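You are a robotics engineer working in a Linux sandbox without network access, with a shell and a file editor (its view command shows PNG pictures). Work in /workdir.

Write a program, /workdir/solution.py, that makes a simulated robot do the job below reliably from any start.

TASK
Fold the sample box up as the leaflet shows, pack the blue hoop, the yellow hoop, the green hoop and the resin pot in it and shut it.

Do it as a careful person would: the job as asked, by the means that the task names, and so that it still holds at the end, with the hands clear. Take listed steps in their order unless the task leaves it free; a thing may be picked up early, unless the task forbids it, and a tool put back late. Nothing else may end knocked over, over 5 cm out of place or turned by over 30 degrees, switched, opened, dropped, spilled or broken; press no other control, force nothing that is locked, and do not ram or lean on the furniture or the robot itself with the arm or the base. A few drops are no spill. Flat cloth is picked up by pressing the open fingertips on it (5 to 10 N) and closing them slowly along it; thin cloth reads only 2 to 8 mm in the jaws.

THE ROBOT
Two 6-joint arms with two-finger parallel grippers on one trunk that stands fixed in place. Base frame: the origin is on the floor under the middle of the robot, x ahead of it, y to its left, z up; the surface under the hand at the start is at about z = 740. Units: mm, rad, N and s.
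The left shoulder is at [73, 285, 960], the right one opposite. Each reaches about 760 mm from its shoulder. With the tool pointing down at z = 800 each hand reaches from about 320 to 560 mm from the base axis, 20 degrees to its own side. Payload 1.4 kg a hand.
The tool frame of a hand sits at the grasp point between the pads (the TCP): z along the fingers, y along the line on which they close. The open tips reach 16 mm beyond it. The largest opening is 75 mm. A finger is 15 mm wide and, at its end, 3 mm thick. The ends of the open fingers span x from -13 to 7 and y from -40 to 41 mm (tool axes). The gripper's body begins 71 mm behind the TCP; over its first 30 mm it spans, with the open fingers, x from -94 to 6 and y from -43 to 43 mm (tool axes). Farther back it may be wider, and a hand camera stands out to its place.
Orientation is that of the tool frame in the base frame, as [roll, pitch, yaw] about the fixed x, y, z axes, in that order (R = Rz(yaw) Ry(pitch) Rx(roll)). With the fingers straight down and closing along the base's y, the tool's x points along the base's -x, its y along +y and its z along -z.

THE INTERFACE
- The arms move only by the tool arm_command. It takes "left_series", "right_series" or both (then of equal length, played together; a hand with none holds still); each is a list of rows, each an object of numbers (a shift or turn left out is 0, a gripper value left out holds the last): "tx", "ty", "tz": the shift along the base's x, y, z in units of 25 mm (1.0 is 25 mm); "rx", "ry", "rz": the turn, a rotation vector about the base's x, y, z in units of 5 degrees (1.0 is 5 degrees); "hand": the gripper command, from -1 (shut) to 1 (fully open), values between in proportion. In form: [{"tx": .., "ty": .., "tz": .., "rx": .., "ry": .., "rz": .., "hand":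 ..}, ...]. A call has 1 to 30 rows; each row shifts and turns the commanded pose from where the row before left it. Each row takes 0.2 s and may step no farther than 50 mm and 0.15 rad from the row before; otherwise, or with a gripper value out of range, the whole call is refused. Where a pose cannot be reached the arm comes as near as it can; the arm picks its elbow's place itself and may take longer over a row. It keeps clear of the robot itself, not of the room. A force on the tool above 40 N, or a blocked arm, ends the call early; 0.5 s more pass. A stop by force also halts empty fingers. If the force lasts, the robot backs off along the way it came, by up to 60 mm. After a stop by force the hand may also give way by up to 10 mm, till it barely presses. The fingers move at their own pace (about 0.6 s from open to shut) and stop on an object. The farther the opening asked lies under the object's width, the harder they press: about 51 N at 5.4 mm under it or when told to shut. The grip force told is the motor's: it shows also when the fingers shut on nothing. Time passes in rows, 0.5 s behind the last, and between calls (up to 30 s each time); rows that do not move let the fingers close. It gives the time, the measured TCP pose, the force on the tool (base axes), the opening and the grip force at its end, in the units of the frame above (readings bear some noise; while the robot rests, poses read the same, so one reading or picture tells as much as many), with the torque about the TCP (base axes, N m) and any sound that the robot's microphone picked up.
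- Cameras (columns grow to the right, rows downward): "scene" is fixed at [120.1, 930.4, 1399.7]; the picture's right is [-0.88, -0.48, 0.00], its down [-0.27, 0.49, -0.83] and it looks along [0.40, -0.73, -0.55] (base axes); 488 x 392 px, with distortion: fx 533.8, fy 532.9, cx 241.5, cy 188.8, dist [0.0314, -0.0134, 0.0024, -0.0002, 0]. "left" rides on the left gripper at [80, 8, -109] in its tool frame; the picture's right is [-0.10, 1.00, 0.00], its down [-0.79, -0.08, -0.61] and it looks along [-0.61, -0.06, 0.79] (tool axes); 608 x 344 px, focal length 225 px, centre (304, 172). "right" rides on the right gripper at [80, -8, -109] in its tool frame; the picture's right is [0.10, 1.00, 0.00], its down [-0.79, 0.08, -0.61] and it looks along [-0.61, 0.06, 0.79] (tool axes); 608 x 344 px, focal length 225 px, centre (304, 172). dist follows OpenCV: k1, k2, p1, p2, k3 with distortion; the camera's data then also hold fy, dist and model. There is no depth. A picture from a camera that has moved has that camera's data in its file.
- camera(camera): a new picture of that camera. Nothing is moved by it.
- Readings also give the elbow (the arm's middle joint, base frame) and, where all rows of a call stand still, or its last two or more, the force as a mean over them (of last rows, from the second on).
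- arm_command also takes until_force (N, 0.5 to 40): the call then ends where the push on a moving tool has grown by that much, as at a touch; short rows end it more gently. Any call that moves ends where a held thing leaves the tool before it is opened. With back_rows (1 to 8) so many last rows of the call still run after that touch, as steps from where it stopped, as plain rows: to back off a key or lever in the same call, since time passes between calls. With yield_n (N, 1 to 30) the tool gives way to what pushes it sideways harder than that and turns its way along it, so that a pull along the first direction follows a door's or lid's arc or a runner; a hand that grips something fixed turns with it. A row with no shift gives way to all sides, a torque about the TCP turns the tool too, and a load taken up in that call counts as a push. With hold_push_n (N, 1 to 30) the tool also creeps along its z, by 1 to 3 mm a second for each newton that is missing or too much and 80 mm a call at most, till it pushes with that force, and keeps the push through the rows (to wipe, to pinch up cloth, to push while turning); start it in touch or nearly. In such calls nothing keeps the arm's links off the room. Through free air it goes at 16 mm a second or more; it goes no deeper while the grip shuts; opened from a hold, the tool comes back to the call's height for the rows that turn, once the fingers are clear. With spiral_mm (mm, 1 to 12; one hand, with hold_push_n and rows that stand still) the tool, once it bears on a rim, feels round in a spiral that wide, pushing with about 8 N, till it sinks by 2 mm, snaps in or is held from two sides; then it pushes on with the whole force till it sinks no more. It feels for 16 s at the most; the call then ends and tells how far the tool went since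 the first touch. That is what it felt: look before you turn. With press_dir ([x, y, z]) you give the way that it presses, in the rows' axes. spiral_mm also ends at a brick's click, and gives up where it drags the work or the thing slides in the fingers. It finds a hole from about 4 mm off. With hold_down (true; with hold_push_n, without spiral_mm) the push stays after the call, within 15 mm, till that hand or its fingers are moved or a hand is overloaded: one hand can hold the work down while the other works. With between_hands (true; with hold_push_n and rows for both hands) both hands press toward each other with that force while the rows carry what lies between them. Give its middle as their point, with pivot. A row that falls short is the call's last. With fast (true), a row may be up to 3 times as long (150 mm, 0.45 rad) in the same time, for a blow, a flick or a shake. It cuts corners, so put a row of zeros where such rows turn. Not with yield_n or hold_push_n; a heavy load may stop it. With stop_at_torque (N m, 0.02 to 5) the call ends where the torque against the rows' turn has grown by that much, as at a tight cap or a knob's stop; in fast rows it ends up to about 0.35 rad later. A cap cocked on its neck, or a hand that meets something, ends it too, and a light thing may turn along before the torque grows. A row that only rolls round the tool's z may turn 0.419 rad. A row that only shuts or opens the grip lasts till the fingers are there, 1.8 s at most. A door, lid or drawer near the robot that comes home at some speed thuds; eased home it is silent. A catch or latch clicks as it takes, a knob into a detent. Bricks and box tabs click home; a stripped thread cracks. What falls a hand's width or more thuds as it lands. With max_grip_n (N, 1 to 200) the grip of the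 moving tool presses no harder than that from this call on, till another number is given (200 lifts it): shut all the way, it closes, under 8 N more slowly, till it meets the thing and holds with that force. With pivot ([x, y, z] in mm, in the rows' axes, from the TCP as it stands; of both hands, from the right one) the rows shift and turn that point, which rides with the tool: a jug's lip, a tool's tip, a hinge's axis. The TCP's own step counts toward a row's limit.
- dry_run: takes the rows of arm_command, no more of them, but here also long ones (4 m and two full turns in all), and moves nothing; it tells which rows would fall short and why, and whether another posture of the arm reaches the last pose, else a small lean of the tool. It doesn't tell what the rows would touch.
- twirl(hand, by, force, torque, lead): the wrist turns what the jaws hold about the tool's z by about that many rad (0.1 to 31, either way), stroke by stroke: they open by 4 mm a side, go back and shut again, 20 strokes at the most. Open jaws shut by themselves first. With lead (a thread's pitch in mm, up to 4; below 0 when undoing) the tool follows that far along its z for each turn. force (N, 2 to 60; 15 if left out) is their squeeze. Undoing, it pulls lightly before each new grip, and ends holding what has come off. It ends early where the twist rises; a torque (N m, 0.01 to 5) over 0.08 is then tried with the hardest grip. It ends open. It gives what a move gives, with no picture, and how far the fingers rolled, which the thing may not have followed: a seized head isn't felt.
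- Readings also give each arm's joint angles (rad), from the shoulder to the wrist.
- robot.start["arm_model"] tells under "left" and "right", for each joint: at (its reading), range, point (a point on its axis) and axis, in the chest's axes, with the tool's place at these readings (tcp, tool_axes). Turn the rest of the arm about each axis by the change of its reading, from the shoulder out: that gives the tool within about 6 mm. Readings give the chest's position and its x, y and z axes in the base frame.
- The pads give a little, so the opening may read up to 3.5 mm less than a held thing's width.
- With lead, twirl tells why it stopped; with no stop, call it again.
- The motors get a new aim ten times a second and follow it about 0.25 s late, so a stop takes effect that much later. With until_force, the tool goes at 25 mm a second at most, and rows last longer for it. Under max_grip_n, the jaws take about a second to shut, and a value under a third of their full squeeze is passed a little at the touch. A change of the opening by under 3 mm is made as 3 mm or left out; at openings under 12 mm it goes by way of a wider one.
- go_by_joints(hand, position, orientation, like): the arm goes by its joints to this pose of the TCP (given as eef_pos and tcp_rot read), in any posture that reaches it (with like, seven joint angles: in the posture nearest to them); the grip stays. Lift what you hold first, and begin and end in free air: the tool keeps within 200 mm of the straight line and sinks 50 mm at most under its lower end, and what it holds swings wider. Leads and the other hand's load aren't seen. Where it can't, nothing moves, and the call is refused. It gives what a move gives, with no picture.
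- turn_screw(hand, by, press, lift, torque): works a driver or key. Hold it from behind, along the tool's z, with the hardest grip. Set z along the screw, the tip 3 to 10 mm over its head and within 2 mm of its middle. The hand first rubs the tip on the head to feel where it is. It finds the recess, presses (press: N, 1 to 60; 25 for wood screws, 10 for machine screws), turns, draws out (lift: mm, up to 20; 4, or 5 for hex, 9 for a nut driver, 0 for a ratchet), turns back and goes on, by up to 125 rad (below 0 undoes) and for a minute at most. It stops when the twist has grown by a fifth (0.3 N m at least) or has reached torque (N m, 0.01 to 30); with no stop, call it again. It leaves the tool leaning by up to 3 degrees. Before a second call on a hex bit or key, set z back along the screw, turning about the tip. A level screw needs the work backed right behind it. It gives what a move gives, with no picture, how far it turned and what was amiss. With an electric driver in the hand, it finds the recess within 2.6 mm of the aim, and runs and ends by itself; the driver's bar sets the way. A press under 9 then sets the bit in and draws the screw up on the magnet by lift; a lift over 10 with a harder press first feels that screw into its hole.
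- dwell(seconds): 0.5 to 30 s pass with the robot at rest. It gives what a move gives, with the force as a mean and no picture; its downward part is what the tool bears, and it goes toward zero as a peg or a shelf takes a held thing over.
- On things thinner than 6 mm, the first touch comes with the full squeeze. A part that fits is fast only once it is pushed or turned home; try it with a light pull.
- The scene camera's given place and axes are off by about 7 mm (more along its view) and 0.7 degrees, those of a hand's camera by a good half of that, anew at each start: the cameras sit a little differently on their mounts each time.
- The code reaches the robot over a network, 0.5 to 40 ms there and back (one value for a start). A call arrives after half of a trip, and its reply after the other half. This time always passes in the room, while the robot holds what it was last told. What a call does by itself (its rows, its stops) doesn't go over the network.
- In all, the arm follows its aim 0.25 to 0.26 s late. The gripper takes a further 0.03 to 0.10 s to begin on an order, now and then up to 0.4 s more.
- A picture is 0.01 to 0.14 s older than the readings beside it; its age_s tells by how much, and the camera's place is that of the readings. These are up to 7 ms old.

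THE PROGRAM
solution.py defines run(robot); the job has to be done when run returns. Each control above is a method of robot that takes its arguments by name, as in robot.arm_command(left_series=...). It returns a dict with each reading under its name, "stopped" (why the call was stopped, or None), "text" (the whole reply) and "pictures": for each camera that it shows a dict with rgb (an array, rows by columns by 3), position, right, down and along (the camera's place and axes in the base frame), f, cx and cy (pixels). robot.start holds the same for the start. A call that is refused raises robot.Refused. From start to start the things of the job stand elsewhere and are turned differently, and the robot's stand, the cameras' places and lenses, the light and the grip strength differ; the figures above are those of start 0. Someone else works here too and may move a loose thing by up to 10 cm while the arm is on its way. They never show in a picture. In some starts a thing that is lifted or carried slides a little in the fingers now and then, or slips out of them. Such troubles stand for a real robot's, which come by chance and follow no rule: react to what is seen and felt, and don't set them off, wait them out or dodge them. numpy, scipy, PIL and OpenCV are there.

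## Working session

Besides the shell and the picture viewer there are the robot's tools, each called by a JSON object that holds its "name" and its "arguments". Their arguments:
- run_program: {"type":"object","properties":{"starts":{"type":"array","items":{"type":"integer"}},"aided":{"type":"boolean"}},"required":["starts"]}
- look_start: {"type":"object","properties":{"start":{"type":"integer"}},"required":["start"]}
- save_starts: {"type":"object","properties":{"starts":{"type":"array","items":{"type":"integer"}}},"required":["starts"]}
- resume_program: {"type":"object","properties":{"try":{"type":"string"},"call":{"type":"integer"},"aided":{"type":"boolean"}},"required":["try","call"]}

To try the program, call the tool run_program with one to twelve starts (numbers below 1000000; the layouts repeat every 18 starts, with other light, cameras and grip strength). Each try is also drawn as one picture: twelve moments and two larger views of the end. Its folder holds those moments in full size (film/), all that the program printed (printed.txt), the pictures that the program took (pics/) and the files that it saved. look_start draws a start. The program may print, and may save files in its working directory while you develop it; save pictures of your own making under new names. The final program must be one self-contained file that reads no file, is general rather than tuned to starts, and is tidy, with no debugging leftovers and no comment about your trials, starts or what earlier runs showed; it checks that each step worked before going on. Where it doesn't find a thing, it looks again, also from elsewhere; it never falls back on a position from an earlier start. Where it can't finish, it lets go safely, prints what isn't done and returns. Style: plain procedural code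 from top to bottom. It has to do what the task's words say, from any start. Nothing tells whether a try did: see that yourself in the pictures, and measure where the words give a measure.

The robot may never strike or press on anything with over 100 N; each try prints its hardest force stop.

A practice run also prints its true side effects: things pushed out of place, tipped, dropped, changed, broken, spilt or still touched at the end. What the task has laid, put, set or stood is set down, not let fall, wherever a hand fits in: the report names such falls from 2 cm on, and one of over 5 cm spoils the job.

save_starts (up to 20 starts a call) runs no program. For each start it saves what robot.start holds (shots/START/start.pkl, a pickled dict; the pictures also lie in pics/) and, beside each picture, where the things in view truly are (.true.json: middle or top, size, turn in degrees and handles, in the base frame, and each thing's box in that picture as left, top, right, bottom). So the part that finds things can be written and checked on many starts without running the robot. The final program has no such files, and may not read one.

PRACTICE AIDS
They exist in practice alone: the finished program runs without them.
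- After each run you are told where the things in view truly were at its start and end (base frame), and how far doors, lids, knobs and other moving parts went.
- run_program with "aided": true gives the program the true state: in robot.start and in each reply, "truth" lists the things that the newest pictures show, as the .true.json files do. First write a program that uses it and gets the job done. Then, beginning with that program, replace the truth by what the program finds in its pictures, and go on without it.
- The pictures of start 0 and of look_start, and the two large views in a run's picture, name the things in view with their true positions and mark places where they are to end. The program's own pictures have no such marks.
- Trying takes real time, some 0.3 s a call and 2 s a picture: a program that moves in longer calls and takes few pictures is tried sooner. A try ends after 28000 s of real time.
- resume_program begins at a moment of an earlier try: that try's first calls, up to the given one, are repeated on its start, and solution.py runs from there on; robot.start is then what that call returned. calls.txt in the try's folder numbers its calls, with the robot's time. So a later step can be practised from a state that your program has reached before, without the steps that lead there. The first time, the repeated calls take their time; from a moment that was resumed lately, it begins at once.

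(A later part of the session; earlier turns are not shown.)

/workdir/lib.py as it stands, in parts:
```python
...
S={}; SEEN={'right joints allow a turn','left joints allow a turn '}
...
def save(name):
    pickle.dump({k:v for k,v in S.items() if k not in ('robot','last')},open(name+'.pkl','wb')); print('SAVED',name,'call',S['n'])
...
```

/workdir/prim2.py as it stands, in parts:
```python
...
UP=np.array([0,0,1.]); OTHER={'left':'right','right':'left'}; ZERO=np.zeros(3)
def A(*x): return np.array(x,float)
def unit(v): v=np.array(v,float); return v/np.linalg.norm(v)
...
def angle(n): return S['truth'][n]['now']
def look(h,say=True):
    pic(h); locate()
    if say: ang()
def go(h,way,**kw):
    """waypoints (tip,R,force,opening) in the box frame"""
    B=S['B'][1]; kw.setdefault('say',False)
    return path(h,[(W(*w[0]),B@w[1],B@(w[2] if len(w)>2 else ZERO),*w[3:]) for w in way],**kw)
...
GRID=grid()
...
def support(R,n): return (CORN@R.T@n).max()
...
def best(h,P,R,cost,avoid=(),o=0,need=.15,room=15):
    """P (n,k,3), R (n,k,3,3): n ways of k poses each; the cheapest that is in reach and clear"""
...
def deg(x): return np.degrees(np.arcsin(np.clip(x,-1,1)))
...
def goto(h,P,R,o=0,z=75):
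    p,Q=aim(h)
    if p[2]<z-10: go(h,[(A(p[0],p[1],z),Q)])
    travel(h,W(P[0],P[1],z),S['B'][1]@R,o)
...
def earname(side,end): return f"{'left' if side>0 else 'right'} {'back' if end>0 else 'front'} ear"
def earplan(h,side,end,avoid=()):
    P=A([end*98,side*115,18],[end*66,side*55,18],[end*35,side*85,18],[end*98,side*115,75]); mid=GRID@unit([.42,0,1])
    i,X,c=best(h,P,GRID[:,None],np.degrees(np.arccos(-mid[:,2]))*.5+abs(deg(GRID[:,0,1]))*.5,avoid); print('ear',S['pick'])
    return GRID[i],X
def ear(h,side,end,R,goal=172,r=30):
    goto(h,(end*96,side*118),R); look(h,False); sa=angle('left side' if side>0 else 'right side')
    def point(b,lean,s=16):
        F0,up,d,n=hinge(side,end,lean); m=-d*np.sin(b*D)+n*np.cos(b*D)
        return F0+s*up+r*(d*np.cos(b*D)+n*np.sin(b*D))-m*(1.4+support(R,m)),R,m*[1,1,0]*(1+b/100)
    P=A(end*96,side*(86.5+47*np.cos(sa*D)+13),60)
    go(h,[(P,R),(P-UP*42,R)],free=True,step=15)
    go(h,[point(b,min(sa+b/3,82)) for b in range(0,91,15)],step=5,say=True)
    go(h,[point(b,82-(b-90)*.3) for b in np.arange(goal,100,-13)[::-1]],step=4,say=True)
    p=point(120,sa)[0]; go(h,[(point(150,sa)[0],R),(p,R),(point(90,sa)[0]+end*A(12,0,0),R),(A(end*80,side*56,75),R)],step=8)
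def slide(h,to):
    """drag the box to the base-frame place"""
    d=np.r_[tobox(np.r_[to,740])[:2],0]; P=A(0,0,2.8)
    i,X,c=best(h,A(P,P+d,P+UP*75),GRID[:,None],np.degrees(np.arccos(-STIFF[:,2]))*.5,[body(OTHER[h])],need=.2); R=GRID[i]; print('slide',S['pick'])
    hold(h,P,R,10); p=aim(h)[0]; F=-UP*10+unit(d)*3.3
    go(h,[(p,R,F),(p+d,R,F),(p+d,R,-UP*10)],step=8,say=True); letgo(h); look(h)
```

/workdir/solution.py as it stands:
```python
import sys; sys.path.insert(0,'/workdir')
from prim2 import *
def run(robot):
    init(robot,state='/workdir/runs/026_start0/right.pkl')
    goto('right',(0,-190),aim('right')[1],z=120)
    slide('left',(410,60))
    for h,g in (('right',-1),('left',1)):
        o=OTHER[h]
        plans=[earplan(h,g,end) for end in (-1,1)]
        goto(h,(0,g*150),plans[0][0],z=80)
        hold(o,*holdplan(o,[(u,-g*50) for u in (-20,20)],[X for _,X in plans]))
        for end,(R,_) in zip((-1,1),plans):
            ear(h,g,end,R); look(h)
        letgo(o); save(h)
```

{"name": "resume_program", "arguments": {"try": "026_start0", "call": 55, "aided": true}}

```text
start 0: the program ran to its end; ended at 214 s after 54 calls; force stops 0; side effects: none; picture: runs/030_start0/film.png
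truly, at the start (base frame, mm): sample box middle [375.0, 17.0, 741.0], turned -80.0 degrees; blue hoop middle [428.0, -212.0, 758.0], turned 169.0 degrees; sample box inside top [377.0, 17.0, 743.0], turned -80.0 degrees; yellow hoop middle [350.0, -197.0, 758.0], turned 169.0 degrees; green hoop middle [413.0, -295.0, 758.0], turned 169.0 degrees; resin pot middle [334.0, -280.0, 759.0], turned 169.0 degrees; sample box front wall middle [283.0, 1.0, 741.0], turned to -0.0 degrees (shut 90.0, open 0.0); sample box wall top middle [256.0, -3.0, 741.0], turned to -0.0 degrees (shut 90.0, open 0.0); sample box inner wall middle [230.0, -8.0, 741.0], turned to -0.0 degrees (shut 90.0, open 0.0); sample box left front ear middle [263.0, 110.0, 741.0], turned to -0.0 degrees (shut 90.0, open 0.0); sample box right front ear middle [300.0, -108.0, 741.0], turned to -0.0 degrees (shut 90.0, open 0.0); sample board middle [381.0, -246.0, 744.0], turned 169.0 degrees; sample box left side middle [357.0, 126.0, 741.0], turned to 0.0 degrees (shut 90.0, open 0.0); sample box right side middle [394.0, -92.0, 741.0], turned to 0.0 degrees (shut 90.0, open 0.0); sample box back wall middle [467.0, 33.0, 741.0], turned to -0.0 degrees (shut 90.0, open 0.0); sample box left back ear middle [448.0, 141.0, 741.0], turned to 0.0 degrees (shut 90.0, open 0.0)
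truly, at the end (base frame, mm): sample box middle [397.0, 47.0, 742.0], turned -82.0 degrees; blue hoop middle [428.0, -212.0, 758.0], turned 169.0 degrees; sample box inside top [399.0, 47.0, 743.0], turned -82.0 degrees; yellow hoop middle [350.0, -197.0, 758.0], turned 169.0 degrees; green hoop middle [413.0, -295.0, 758.0], turned 169.0 degrees; resin pot middle [334.0, -280.0, 759.0], turned 169.0 degrees; sample box right side middle [410.0, -48.0, 764.0], turned to 67.6 degrees (shut 90.0, open 0.0); sample box left back ear middle [476.0, 153.0, 764.0], turned to 1.3 degrees (shut 90.0, open 0.0); sample box right back ear middle [502.0, -35.0, 764.0], turned to 1.1 degrees (shut 90.0, open 0.0); sample box back wall middle [489.0, 59.0, 742.0], turned to -0.0 degrees (shut 90.0, open 0.0); sample box left side middle [384.0, 141.0, 764.0], turned to 68.0 degrees (shut 90.0, open 0.0); sample box right front ear middle [316.0, -60.0, 764.0], turned to 1.3 degrees (shut 90.0, open 0.0); sample box left lid wing middle [566.0, 171.0, 742.0], turned to 0.0 degrees (shut 90.0, open 0.0); sample box lid middle [576.0, 71.0, 741.0], turned to 0.0 degrees (shut 90.0, open 0.0); sample box front wall middle [304.0, 34.0, 742.0], turned to 0.3 degrees (shut 90.0, open 0.0); sample box wall top middle [277.0, 30.0, 742.0], turned to -0.1 degrees (shut 90.0, open 0.0)
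truly, parts that move: sample box front wall turns from 90 (shut) to 0 (open) degrees: -0 at the start, -0.9 to 0.7 on the way, 0.3 at the end; sample box wall top turns from 90 (shut) to 0 (open) degrees: -0 at the start, -0.2 to 0.2 on the way, -0.1 at the end; sample box inner wall turns from 90 (shut) to 0 (open) degrees: -0 at the start, -0 to 0.6 on the way, 0.5 at the end; sample box left front ear turns from 90 (shut) to 0 (open) degrees: -0 at the start, -1.2 to 6.5 on the way, 1.1 at the end; sample box right front ear turns from 90 (shut) to 0 (open) degrees: -0 at the start, -0.8 to 8.8 on the way, 1.3 at the end; sample box left side turns from 90 (shut) to 0 (open) degrees: 0 at the start, 0 to 110.6 on the way, 68 at the end; sample box right side turns from 90 (shut) to 0 (open) degrees: 0 at the start, 0 to 111.2 on the way, 67.6 at the end; sample box back wall turns from 90 (shut) to 0 (open) degrees: -0 at the start, -2.5 to 0.2 on the way, -0 at the end
slide l cost 0 m 0.36 gap 77 z [-11. -10.] cam 40
63 l aim [44.1 34.5  4.6] err [-6.1 -4.2 -2.4] F [-3.2 -1.9 12.8] o 0.0 39.2  | lbe=-1 lfe=-1 ls=68 rbe=-1 rfe=-1 rs=67 400 47 741 -82 0
| lbe=-1 lfe=-1 ls=68 rbe=-1 rfe=-1 rs=67 400 47 742 -82 0
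ear r cost 1 m 0.73 gap 19 z [25.  0.] cam 180
ear r cost 1 m 0.37 gap 77 z [25.  0.] cam 180
hold [-20.   50.    2.8] l cost 19 m 0.72 gap 22 z [14. -5.] cam -169
76 r aim [-71.2 -59.   21.4] err [-15.6 -21.8  -3.8] F [-8.3 -5.9  3.2] o 0.0 38.8  | fw=-1 iw=1 lbe=-1 lfe=-1 ls=68 rbe=-1 rfe=9 rs=106 400 47 742 -82 0
77 r aim [-36.5 -88.7  19. ] err [ 0.7 -7.7 -0.5] F [-0.3 -1.1  2.3] o 0.0 39.5  | iw=1 lbe=-1 lfe=-1 ls=68 rbe=-1 rs=93 400 47 741 -82 0
| iw=1 lbe=-1 lfe=-1 ls=68 rbe=-1 rfe=1 rs=68 400 47 741 -82 0
83 r aim [ 70.7 -59.   21.4] err [ 14.4 -15.2   2.9] F [ 7.2 -4.7  1.2] o 0.0 39.1  | bw=-2 fw=1 lbe=-1 lfe=-1 ls=68 l=2 rbe=10 rs=111 400 47 742 -82 1
84 r aim [ 36.6 -87.9  19.5] err [ -1.6 -10.1  -2.3] F [1.7 0.9 0.6] o 0.0 39.5  | fw=1 iw=1 lbe=-1 lfe=-1 ls=68 rfe=1 rs=92 399 47 741 -83 0
| fw=1 iw=1 lbe=-1 lfe=-1 ls=68 rbe=1 rs=68 400 47 741 -82 0
SAVED right call 88
ear l cost 6 m 0.75 gap 16 z [10.  0.] cam 180
ear l cost 1 m 0.62 gap 77 z [25.  0.] cam 180
hold [ 20.  -50.    2.8] r cost 25 m 0.41 gap 20 z [11. 10.] cam 169
97 l aim [-71.5  59.   21.4] err [-13.6  22.9   1. ] F [-5.1  5.1  0.9] o 0.0 39.4  | fw=-1 iw=1 lbe=-1 lfe=6 ls=108 rbe=1 rfe=1 rs=68 398 48 742 -82 0
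98 l aim [-36.4  88.9  18.9] err [-2.2  8.6 -0.2] F [-1.1  0.7  1. ] o 0.0 39.6  | iw=1 lbe=-1 lfe=1 ls=93 rbe=1 rfe=1 rs=68 398 48 741 -82 0
| iw=1 lbe=-1 lfe=1 ls=68 rbe=1 rfe=1 rs=68 398 48 741 -82 0
104 l aim [70.7 59.  21.4] err [15.2 17.4  4.1] F [8.4 6.  0.2] o 0.0 39.5  | bw=-2 lbe=9 lfe=1 ls=111 l=2 rbe=1 rfe=1 rs=68 398 48 742 -82 1
105 l aim [36.6 87.9 19.5] err [-2.6  8.5 -0.8] F [ 1.6 -1.   0.8] o 0.0 39.1  | lfe=1 ls=96 rbe=1 rfe=1 rs=68 397 48 741 -82 0
| lbe=1 ls=68 rbe=1 rfe=1 rs=68 398 48 741 -82 0
SAVED left call 109
```

```bash
cd /workdir
python3 - <<'E'
s=open('prim2.py').read()
a=s.index("def earplan"); b=s.index("def slide")
s=s[:a]+'''def earplan(h,side,end,avoid=()):
    P=A([end*110,side*115,11],[end*66,side*42,11],[end*22,side*85,11],[end*110,side*115,75]); mid=GRID@unit([.3,0,1])
    i,X,c=best(h,P,GRID[:,None],abs(deg(mid[:,0]))*.4+abs(deg(-side*mid[:,1])-20)+abs(deg(GRID[:,0,1]))*.5,avoid); print('ear',S['pick'])
    return GRID[i],X
def ear(h,side,end,R,goal=168,r=43):
    goto(h,(end*109,side*118),R); look(h,False); sa=angle('left side' if side>0 else 'right side')
    def point(b):
        d=A(end*np.cos(b*D),-side*np.sin(b*D),0); m=A(-end*np.sin(b*D),-side*np.cos(b*D),0)
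        return A(end*65.7,side*(89+3*(b>120)),11)+r*d-m*(1.4+support(R,m)),R,m*(1+b/65)
    P=A(end*109,side*(86.5+47*np.cos(sa*D)+6),11)
    go(h,[(P-R[:,2]*50,R),(P,R)],free=True,step=15)
    go(h,[point(b) for b in range(0,46,15)],step=5,say=True)
    go(h,[point(b) for b in range(60,91,15)],step=5,say=True)
    go(h,[point(b) for b in np.arange(goal,100,-13)[::-1]],step=5,say=True)
    go(h,[point(b)[:2] for b in (150,125,100,80,70)]+[(point(70)[0]+UP*64,R)],step=9)
'''+s[b:]
open('prim2.py','w').write(s)
s=open('solution.py').read()
s=s.replace("slide('left',(410,60))","slide('left',(418,70)); save('slid')")
open('solution.py','w').write(s)
E
```

```text
(no output)
```

{"name": "resume_program", "arguments": {"try": "026_start0", "call": 55, "aided": true}}

```text
start 0: the program ran to its end; ended at 225 s after 58 calls; force stops 0; side effects: none; picture: runs/031_start0/film.png
truly, at the start (base frame, mm): sample box middle [375.0, 17.0, 741.0], turned -80.0 degrees; blue hoop middle [428.0, -212.0, 758.0], turned 169.0 degrees; sample box inside top [377.0, 17.0, 743.0], turned -80.0 degrees; yellow hoop middle [350.0, -197.0, 758.0], turned 169.0 degrees; green hoop middle [413.0, -295.0, 758.0], turned 169.0 degrees; resin pot middle [334.0, -280.0, 759.0], turned 169.0 degrees; sample box front wall middle [283.0, 1.0, 741.0], turned to -0.0 degrees (shut 90.0, open 0.0); sample box wall top middle [256.0, -3.0, 741.0], turned to -0.0 degrees (shut 90.0, open 0.0); sample box inner wall middle [230.0, -8.0, 741.0], turned to -0.0 degrees (shut 90.0, open 0.0); sample box left front ear middle [263.0, 110.0, 741.0], turned to -0.0 degrees (shut 90.0, open 0.0); sample box right front ear middle [300.0, -108.0, 741.0], turned to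 -0.0 degrees (shut 90.0, open 0.0); sample board middle [381.0, -246.0, 744.0], turned 169.0 degrees; sample box left side middle [357.0, 126.0, 741.0], turned to 0.0 degrees (shut 90.0, open 0.0); sample box right side middle [394.0, -92.0, 741.0], turned to 0.0 degrees (shut 90.0, open 0.0); sample box back wall middle [467.0, 33.0, 741.0], turned to -0.0 degrees (shut 90.0, open 0.0); sample box left back ear middle [448.0, 141.0, 741.0], turned to 0.0 degrees (shut 90.0, open 0.0)
truly, at the end (base frame, mm): sample box middle [417.0, 64.0, 742.0], turned -69.0 degrees; blue hoop middle [428.0, -212.0, 758.0], turned 169.0 degrees; sample box inside top [419.0, 65.0, 743.0], turned -69.0 degrees; yellow hoop middle [350.0, -197.0, 758.0], turned 169.0 degrees; green hoop middle [413.0, -295.0, 758.0], turned 169.0 degrees; resin pot middle [334.0, -280.0, 759.0], turned 169.0 degrees; sample box left back ear middle [451.0, 158.0, 776.0], turned to 90.9 degrees (shut 90.0, open 0.0); sample box right side middle [452.0, -25.0, 764.0], turned to 67.5 degrees (shut 90.0, open 0.0); sample box back wall middle [505.0, 98.0, 742.0], turned to 0.0 degrees (shut 90.0, open 0.0); sample box right front ear middle [361.0, -53.0, 766.0], turned to 13.2 degrees (shut 90.0, open 0.0); sample box left side middle [382.0, 157.0, 762.0], turned to 59.0 degrees (shut 90.0, open 0.0); sample box front wall middle [330.0, 31.0, 742.0], turned to 0.0 degrees (shut 90.0, open 0.0); sample box right back ear middle [536.0, 13.0, 766.0], turned to 12.6 degrees (shut 90.0, open 0.0); sample box lid middle [587.0, 129.0, 742.0], turned to -0.0 degrees (shut 90.0, open 0.0); sample box wall top middle [305.0, 21.0, 742.0], turned to -0.1 degrees (shut 90.0, open 0.0); sample box left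 lid wing middle [554.0, 223.0, 742.0], turned to 0.0 degrees (shut 90.0, open 0.0)
truly, parts that move: sample box front wall turns from 90 (shut) to 0 (open) degrees: -0 at the start, -1.3 to 0.4 on the way, 0 at the end; sample box wall top turns from 90 (shut) to 0 (open) degrees: -0 at the start, -0.1 to 0.7 on the way, -0.1 at the end; sample box inner wall turns from 90 (shut) to 0 (open) degrees: -0 at the start, -0 to 0.9 on the way, 0.8 at the end; sample box left front ear turns from 90 (shut) to 0 (open) degrees: -0 at the start, -1.2 to 15 on the way, 3.2 at the end; sample box right front ear turns from 90 (shut) to 0 (open) degrees: -0 at the start, -0.8 to 29 on the way, 13.2 at the end; sample box left side turns from 90 (shut) to 0 (open) degrees: 0 at the start, 0 to 101.1 on the way, 59 at the end; sample box right side turns from 90 (shut) to 0 (open) degrees: 0 at the start, 0 to 96.6 on the way, 67.5 at the end; sample box back wall turns from 90 (shut) to 0 (open) degrees: -0 at the start, -1.4 to 0.3 on the way, 0 at the end
1.9 12.9] o 0.0 39.5  | lbe=-1 lfe=-1 ls=68 rbe=-1 rfe=-1 rs=67 403 51 741 -82 0
| lbe=-1 lfe=-1 ls=68 rbe=-1 rfe=-1 rs=67 403 51 742 -82 0
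SAVED slid call 66
ear r cost 3 m 0.70 gap 29 z [16. 18.] cam 177
ear r cost 3 m 0.25 gap 77 z [16. 18.] cam 177
hold [-20.   50.    2.8] l cost 1 m 0.69 gap 31 z [15.  0.] cam -170
76 r aim [-100.   -62.5   11. ] err [-5.9 -9.6 -0.7] F [-5.3 -8.4  9.6] o 0.0 39.3  | lbe=-1 lfe=-1 ls=68 rbe=-1 rfe=29 rs=94 403 51 741 -82 0
77 r aim [-71.5 -46.   11. ] err [-26.9 -25.7  -5.7] F [-12.9 -11.4  15.4] o 0.0 39.1  | lbe=-1 lfe=-1 ls=68 rbe=-1 rfe=29 rs=94 wt=1 409 59 741 -81 0
78 r aim [-24.5 -78.8  11. ] err [ -0.7 -10.4  -3. ] F [ 0.1 -1.2  1.3] o 0.0 39.4  | lbe=-1 lfe=-1 ls=68 rbe=-1 rfe=13 rs=79 420 70 741 -74 0
| lbe=-1 lfe=-1 ls=68 rbe=-1 rfe=13 rs=68 414 72 741 -78 0
84 r aim [100.1 -62.6  11. ] err [ 3.1 -4.8 -2.4] F [-0.6 -4.2 -0.7] o 0.0 39.2  | lbe=-1 lfe=-1 ls=68 rbe=28 rs=94 414 72 741 -78 0
85 r aim [ 71. -46.  11.] err [ 28.9 -19.3   1. ] F [12.5 -6.8 -0.6] o 0.0 38.9  | bw=-1 lbe=-1 lfe=-1 ls=68 l=1 rbe=28 rs=97 412 72 742 -78 0
86 r aim [ 24.4 -79.3  11. ] err [  0.3 -12.1  -4.8] F [ 3.1 -0.  -0.4] o 0.0 38.4  | lbe=-1 lfe=-1 ls=68 rbe=13 rfe=13 rs=86 401 70 741 -82 0
| lbe=-1 lfe=-1 ls=68 rbe=13 rs=68 409 82 741 -72 0
SAVED right call 90
ear l cost 11 m 0.67 gap 23 z [ -5. -19.] cam 179
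ear l cost 3 m 0.67 gap 77 z [ 16. -18.] cam -177
hold [-20.  -50.    2.8] r cost 3 m 0.38 gap 30 z [14.  5.] cam 179
99 l aim [-100.3   62.8   11. ] err [-5.4 18.9 -1.8] F [-0.6 12.1  8.6] o 0.0 39.0  | fw=-1 iw=1 lbe=-1 lfe=15 ls=101 rbe=13 rfe=13 rs=68 409 82 742 -72 0
100 l aim [-71.6  46.   11. ] err [-19.3  31.1  -3. ] F [-6.8 10.   2.5] o 0.0 39.2  | fw=-1 iw=1 lbe=-1 lfe=14 ls=100 rbe=13 rfe=13 rs=68 417 77 742 -73 0
101 l aim [-24.5  79.   11. ] err [-0.6  8.8 -1.6] F [ 0.3 -0.2  0.1] o 0.0 39.3  | iw=1 lbe=-1 lfe=4 ls=79 rbe=13 rfe=13 rs=68 428 72 741 -77 0
| iw=1 lbe=-1 lfe=3 ls=68 rbe=13 rfe=13 rs=68 420 64 741 -71 0
107 l aim [100.1  62.6  11. ] err [-1.1  1.3 -0.3] F [0.1 2.1 0.6] o 0.0 39.7  | iw=1 lbe=47 lfe=3 ls=92 rbe=13 rfe=13 rs=68 420 64 741 -71 0
108 l aim [71. 46. 11.] err [11.2  6.   0.2] F [4.9 3.8 1.5] o 0.0 39.3  | iw=1 lbe=86 lfe=3 ls=92 rbe=13 rfe=13 rs=68 420 64 741 -71 0
109 l aim [24.4 79.3 11. ] err [-3.8  6.2 -4. ] F [ 1.5 -1.7 -0.9] o 0.0 39.2  | iw=1 lbe=172 lfe=3 ls=54 rbe=13 rfe=13 rs=68 418 64 741 -69 0
| iw=1 lbe=91 lfe=3 ls=59 rbe=13 rfe=13 rs=68 418 64 741 -69 0
SAVED left call 113
```

```bash
cd /workdir && ls && wc -l *.py
```

```text
__pycache__
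cal0.pkl
cal14.pkl
dev.py
fits.pkl
half.txt
kin.py
lib.py
pics
prim.py
prim2.py
runs
shots
show.py
solution.py
start0
t1.py
t2.py
t3.py
t4.py
t5.py
t6.py
t7.py
t8.py
t9.py
v
   27 dev.py
   33 kin.py
  128 lib.py
   85 prim.py
  146 prim2.py
    8 show.py
   14 solution.py
   15 t1.py
   20 t2.py
   62 t3.py
   38 t4.py
   23 t5.py
   26 t6.py
   21 t7.py
   12 t8.py
   37 t9.py
  695 total
```

```bash
cd /workdir && cat lib.py && cat kin.py && cat t9.py
```

```text
import numpy as np, pickle, cv2
from scipy.spatial.transform import Rotation as Rot
from kin import *
np.set_printoptions(precision=1,suppress=True,linewidth=200)
D=np.pi/180
DOWN=np.diag([-1.,1,-1])
S={}; SEEN={'right joints allow a turn','left joints allow a turn '}
TIP=np.array([2.5,0,16])
LAG=np.array([.03,.25,.17,.72,.75,.65])*D
def rv(R): return Rot.from_matrix(R).as_rotvec()
def ex(w): return Rot.from_rotvec(w).as_matrix()
def ortho(M): u,_,v=np.linalg.svd(M); return u@v
MR={'left':ortho(np.array([[-.097,.995,0],[-.787,-.077,-.612],[-.609,-.06,.791]]).T)}; MR['right']=MR['left']*[[-1,1,1],[1,-1,-1],[-1,1,1]]
MT={h:np.array([80,-7.8*SG[h],-109.2]) for h in SG}
def tool(yaw,tilt,roll=0): return rz(yaw*D)@ry(-tilt*D)@DOWN@rz(roll*D)
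def pose(h,r=None):
    r=r or S['last']
    return np.array(r[h+'_eef_pos']),Rot.from_euler('xyz',r[h+'_tcp_rot']).as_matrix()
def sag(h,q):
    a=q[1]+q[2]; b=a+q[3]
    return D*np.array([0,0,-.7*np.sin(a-BEND),.75*np.sin(b)*np.sin(q[4]),-.3*np.cos(b)*np.cos(q[4])*-1,0])
def true_fk(h,q,c):
    p,R=fk(h,q+c[:6]*D+sag(h,q)); return p+c[6:9],R
def true_cam(h,q,c):
    p,R=true_fk(h,q,c); return p+R@(MT[h]+c[12:15]),R@ex(c[9:12]*D)@MR[h]
def pic_q(h,p):
    R=ortho(np.array([p['right'],p['down'],p['along']]).T)@MR[h].T
    return ik(h,p['position']-R@MT[h],R)[0]
def want(h,tip,R):
    c=S['cal'][h]; q0=ik(h,np.array(tip)-R@TIP-c[6:9],R)[0]; q=q0-c[:6]*D
    return q-sag(h,q-sag(h,q))
def margin(q): return min((q-LO).min(),(HI-q).min(),q[2]-BEND-.05)
def now(h):
    p,R=true_fk(h,ik(h,*pose(h))[0],S['cal'][h]); return p+R@TIP,R
def init(robot,cal=None,state=None):
    S['robot']=robot; S['last']=robot.start; S['n']=0; S['cal']=cal or {h:np.zeros(15) for h in SG}
    S['cmd']={h:pose(h) for h in SG}; S['aim']={h:now(h) for h in SG}; S['dir']={h:np.zeros(6) for h in SG}; S['bias']={h:np.zeros(6) for h in SG}
    S['F']={h:np.zeros(3) for h in SG}; S['truth']={}
    if state: S.update(pickle.load(open(state,'rb')))
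def save(name):
    pickle.dump({k:v for k,v in S.items() if k not in ('robot','last')},open(name+'.pkl','wb')); print('SAVED',name,'call',S['n'])
def call(name,**kw):
    r=getattr(S['robot'],name)(**kw); S['n']+=1
    if name!='camera': S['last']=r
    if 'truth' in r: S['truth']={t['name'].replace('sample box ',''):t for t in r['truth']}
    return r
KP=np.array([250,250,220,18,14,9.])
def plan(h,pts,step,turn):
    p0,R0=S['aim'][h]; F0=S['F'][h]; out=[]; o0=S['last'][h+'_opening']
    for p,R,*X in pts:
        p=p0 if p is None else np.array(p,float); R=R0 if R is None else R; w=rv(R@R0.T); F=np.array(X[0],float) if X else np.zeros(3)
        o=X[1] if len(X)>1 else None
        n=int(max(np.linalg.norm(p-p0)/step,np.linalg.norm(w)/turn,np.linalg.norm(F-F0)/4))+1
        out+=[(p0+(p-p0)*k/n,ex(w*k/n)@R0,F0+(F-F0)*k/n,None if o is None else o0+(o-o0)*k/n) for k in range(1,n+1)]; p0,R0,F0=p,R,F; o0=o0 if o is None else o
    return out
def rows(h,way):
    out=[]; q0=want(h,*S['aim'][h]); worst=1
    for p,R,F,o in way:
        q=want(h,p,R)
        S['dir'][h]=np.clip(S['dir'][h]+(q-q0)/(.25*D),-1,1); q0=q
        give=jac(h,q,TIP)[:3].T@F/1000/KP if F.any() else 0
        qq=q+LAG*S['dir'][h]+S['bias'][h]+give; worst=min(worst,margin(qq))
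        P,Q=fk(h,np.clip(qq,LO+[0,0,BEND,0,0,0]+.005,HI-.005)); P0,Q0=S['cmd'][h]
        out.append(dict(zip(['tx','ty','tz','rx','ry','rz'],map(float,np.r_[(P-P0)/25,rv(Q@Q0.T)/D/5]))))
        S['cmd'][h]=(P,Q); S['aim'][h]=(p,R); S['F'][h]=F
        if o is not None: out[-1]['hand']=float(np.clip(o/37.5-1,-1,1))
    if worst<0: print('UNREACHABLE',round(worst,2),qq.round(2))
    return out
def after(h,r,say,free,reset):
    for l in r['text'].split('\n'):
        if ':' not in l[:22] or 'sound' in l or 'click' in l:
            if l.strip() and l[:25] not in SEEN and 'as was asked' not in l: print('TEXT',S['n'],l[:260]); SEEN.add('' if 'click' in l or 'short' in l else l[:25])
    p,R=now(h); a=S['aim'][h]
    if say: print(S['n'],h[0],'aim',tobox(a[0]),'err',S['B'][1].T@(p-a[0]),'F',S['B'][1].T@r[h+'_wrist_force'],'o',r[h+'_opening'],r[h+'_grip_force'],(r['stopped'] or '')[:85],end=' ')
    if r['stopped'] or reset or h+' hand out of reach' in r['text']: S['cmd'][h]=pose(h); S['aim'][h]=(p,R); S['dir'][h]=np.zeros(6); S['bias'][h]=np.zeros(6); S['F'][h]=np.zeros(3)
    elif free: S['bias'][h]+=.7*(want(h,*a)-ik(h,*pose(h))[0])
def path(h,pts,hand=None,step=25,turn=.09,say=True,free=False,**kw):
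    rs=rows(h,plan(h,pts,step,turn))
    if hand is not None: rs[0]['hand']=hand
    for i in range(0,len(rs),30):
        r=call('arm_command',**{h+'_series':rs[i:i+30]},**kw)
        if r['stopped'] or 'out of reach' in r['text']: break
    after(h,r,say,free,'hold_push_n' in kw)
    if say: ang()
    return r
def both(L,Rr,hands=(None,None),step=25,turn=.09,say=True,free=False,**kw):
    rs={}
    for h,pts,g in zip(SG,(L,Rr),hands):
        rs[h]=rows(h,plan(h,pts,step,turn))
        if g is not None: rs[h][0]['hand']=g
    n=max(map(len,rs.values()))
    for h in SG: rs[h]+=[{}]*(n-len(rs[h]))
    for i in range(0,n,30):
        r=call('arm_command',**{h+'_series':rs[h][i:i+30] for h in SG},**kw)
        if r['stopped']: break
    for h in SG: after(h,r,say,free,False)
    if say: ang()
    return r
def move(h,p,R=None,F=(0,0,0),**kw): return path(h,[(p,R,S['B'][1]@F)],**kw)
def grip(h,v,**kw): return call('arm_command',**{h+'_series':[{'hand':v}]},**kw)
def pic(c,name=None):
    r=call('camera',camera=c); p=r['pictures'][c]
    if name: pickle.dump(dict(p,hand=c,truth=r.get('truth'),cal=S['cal']),open(name+'.pkl','wb'))
    return p
def setbox(c,yaw): S['B']=(np.array([c[0],c[1],740.]),rz(yaw*D)); S['yaw']=yaw
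def W(u,v,z): return S['B'][0]+S['B'][1]@[u,v,z]
def tobox(p): return S['B'][1].T@(p-S['B'][0])
def T(yaw,tilt,roll=0): return tool(yaw+S['yaw'],tilt,roll)
def ang(*names):
    t=S['truth']; b=t.get('sample box',{})
    print('|',' '.join(f"{''.join(w[0] for w in n.split())}={t[n]['now']:.0f}" for n in sorted(t) if 'now' in t[n] and abs(t[n]['now'])>.5),*[int(x) for x in b.get('centre',[])+[b.get('yaw',0),b.get('tilt',0)]])
def jac(h,q,pt):
    """tip velocity and turn per joint"""
    p,R=fk(h,q); out=[]
    for e in np.eye(6)*1e-5:
        p1,R1=fk(h,q+e); out.append(np.r_[(p1+R1@pt-p-R@pt),rv(R1@R.T)]/1e-5)
    return np.array(out).T
def cmdq(h,p,R,F=None):
    q=want(h,p,R)
    return q if F is None else q+jac(h,q,TIP)[:3].T@F/1000/KP
def travel(h,p,R,o=None,low=None,say=False):
    """joint-space move between two free poses"""
    c=S['cal'][h]; p0,R0=S['aim'][h]; q0,q1=want(h,p0,R0),want(h,p,R); low=min(p0[2],p[2]) if low is None else low
    n=int(max(abs(q1-q0).max()/.07,np.linalg.norm(rv(R@R0.T))/.07,np.linalg.norm(p-p0)/25))+1; way=[]
    for k in range(1,n+1):
        P,Q=true_fk(h,q0+(q1-q0)*k/n,c); P=P+Q@TIP; P[2]=max(P[2],low); way.append((P,Q))
    way[-1]=(p,R)
    return path(h,way,hand=None if o is None else o/37.5-1,step=45,turn=.14,free=True,say=say,max_grip_n=200)
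import numpy as np
from scipy.spatial.transform import Rotation as Rot
LO=np.array([-2.583,-1.536,0.035,-1.536,0.035,-2.059]); HI=np.array([3.019,2.059,3.054,1.536,3.107,2.059])
def rx(a): c,s=np.cos(a),np.sin(a); return np.array([[1,0,0],[0,c,-s],[0,s,c]])
def ry(a): c,s=np.cos(a),np.sin(a); return np.array([[c,0,s],[0,1,0],[-s,0,c]])
def rz(a): c,s=np.cos(a),np.sin(a); return np.array([[c,-s,0],[s,c,0],[0,0,1]])
SG={'left':-1,'right':1}
FORE=np.hypot(245,60); BEND=np.arctan2(60,245)
def fk(h,q,full=False):
    g=SG[h]; b=np.array([60,-300*g,960.]); A=rz(g*q[0])
    s=b+A@[20,0,0]; e=s+A@ry(q[1])@[0,0,264]; w=e+A@ry(q[1]+q[2]-BEND)@[0,0,FORE]
    B=A@ry(q[1]+q[2]+q[3]); c=w+B@[0,0,74]
    R=B@rx(g*(q[4]-np.pi/2))@rz(g*q[5])
    p=c+R@[44,0,166.4]
    return (p,R,(s,e,w,c)) if full else (p,R)
def ik(h,p,R):
    g=SG[h]; c=np.asarray(p)-R@[44,0,166.4]-[60,-300*g,960.]
    a=np.arctan2(c[1],c[0]); M=rz(-a)@R; z=M[:,2]
    pit=np.arctan2(z[0],z[2])%(2*np.pi); b=-np.arcsin(np.clip(z[1],-1,1))
    N=rx(-b)@ry(-pit)@M
    r=np.hypot(c[0],c[1])-20-74*np.sin(pit); zz=c[2]-74*np.cos(pit); d=np.hypot(r,zz)
    k=(d*d-264**2-FORE**2)/(2*264*FORE); e=np.arccos(np.clip(k,-1,1))
    q2=np.arctan2(r,zz)-np.arctan2(FORE*np.sin(e),264+FORE*np.cos(e)); q3=e+BEND
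    q=np.array([g*a,q2,q3,pit-q2-q3,np.pi/2+g*b,g*np.arctan2(N[1,0],N[0,0])])
    return q,min((q-LO).min(),(HI-q).min(),(264+FORE-d)/100)
if __name__=='__main__':
    from dev import *
    for i in (0,1,8,16):
        s=start(i)
        for h in SG:
            q=np.delete(s[h+'_joint angles'],2); p,R=fk(h,q); R0=Rot.from_euler('xyz',s[h+'_tcp_rot'])
            print(h,(p-s[h+'_eef_pos']).round(1),np.degrees((Rot.from_matrix(R)*R0.inv()).as_rotvec()).round(2),(ik(h,p,R)[0]-q).round(4))
    print(fk('left',[0.257, 0.483, 1.339, 1.307, 1.58, 0.274]),Rot.from_euler('xyz',[3.136, 0.014, -3.124]).as_matrix())
from dev import *
from kin import *
D=np.pi/180
def ikv(h,p,R):
    g=SG[h]; c=p-R@np.array([44,0,166.4])-[60,-300*g,960.]
    a=np.arctan2(c[...,1],c[...,0]); ca,sa=np.cos(a)[...,None],np.sin(a)[...,None]
    X=ca*R[...,0,:]+sa*R[...,1,:]; Y=ca*R[...,1,:]-sa*R[...,0,:]; Z=R[...,2,:]+0*X
    pit=np.arctan2(X[...,2],Z[...,2])%(2*np.pi); b=-np.arcsin(np.clip(Y[...,2],-1,1))
    n0=np.cos(pit)*X[...,0]-np.sin(pit)*Z[...,0]; n1=np.cos(b)*Y[...,0]+np.sin(b)*(np.sin(pit)*X[...,0]+np.cos(pit)*Z[...,0])
    r=np.hypot(c[...,0],c[...,1])-20-74*np.sin(pit); zz=c[...,2]-74*np.cos(pit); d=np.hypot(r,zz)
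    e=np.arccos(np.clip((d*d-264**2-FORE**2)/(2*264*FORE),-1,1))
    q2=np.arctan2(r,zz)-np.arctan2(FORE*np.sin(e),264+FORE*np.cos(e))
    q=np.stack([g*a,q2,e+BEND,pit-q2-e-BEND,np.pi/2+g*b,g*np.arctan2(n1,n0)],-1)
    return q,np.minimum(np.minimum(q-LO,HI-q).min(-1),(264+FORE-d)/150)
def frame(e,s,t,lam):
    z=np.array([0,0,1.]); a=np.cross(e,z); y=s*e
    return Rot.from_rotvec(a*t*D).as_matrix()@np.array([np.cross(y,-z),y,-z]).T@ry(-lam*D)
PAN={'ls':((0,86.5),(0,1)),'rs':((0,-86.5),(0,-1)),'in':((-121,0),(-1,0)),'lw':((195,81.7),(0,1)),'rw':((195,-81.7),(0,-1)),'fl':((245.4,0),(1,0))}
def best(c,yaw,name,tmax):
    B=rz(yaw*D); O=B@np.r_[PAN[name][0],0]+[*c,742]; e=B@np.r_[PAN[name][1],0]; out=[]
    for h in SG:
        o=(-9,)
        for s in (1,-1):
            for lam in range(-20,41,10):
                ts=np.array([-3,15,30,tmax]); Rs=np.array([frame(e,s,t,lam) for t in ts])
                P=O+Rs@np.array([-2.5,s*26,-16]); m=ikv(h,P,Rs)[1].min()
                o=max(o,(round(m,2),s,lam))
        out.append(o)
    return out
if __name__=='__main__':
  print(frame(np.array([0,1.,0]),1,0,30)[:,2])
  for i in range(18):
    t=truth(i)['sample box']; c=t['centre'][:2]; yaw=t['yaw']+90
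    print(i,[int(x) for x in c+[yaw]],end=' ')
    for n in PAN:
        b=best(c,yaw,n,45); print(n,*[f"{h}{m:.2f}/{l}" for h,(m,s,l) in zip('LR',b) if m>.03],end=' | ')
    print()
```

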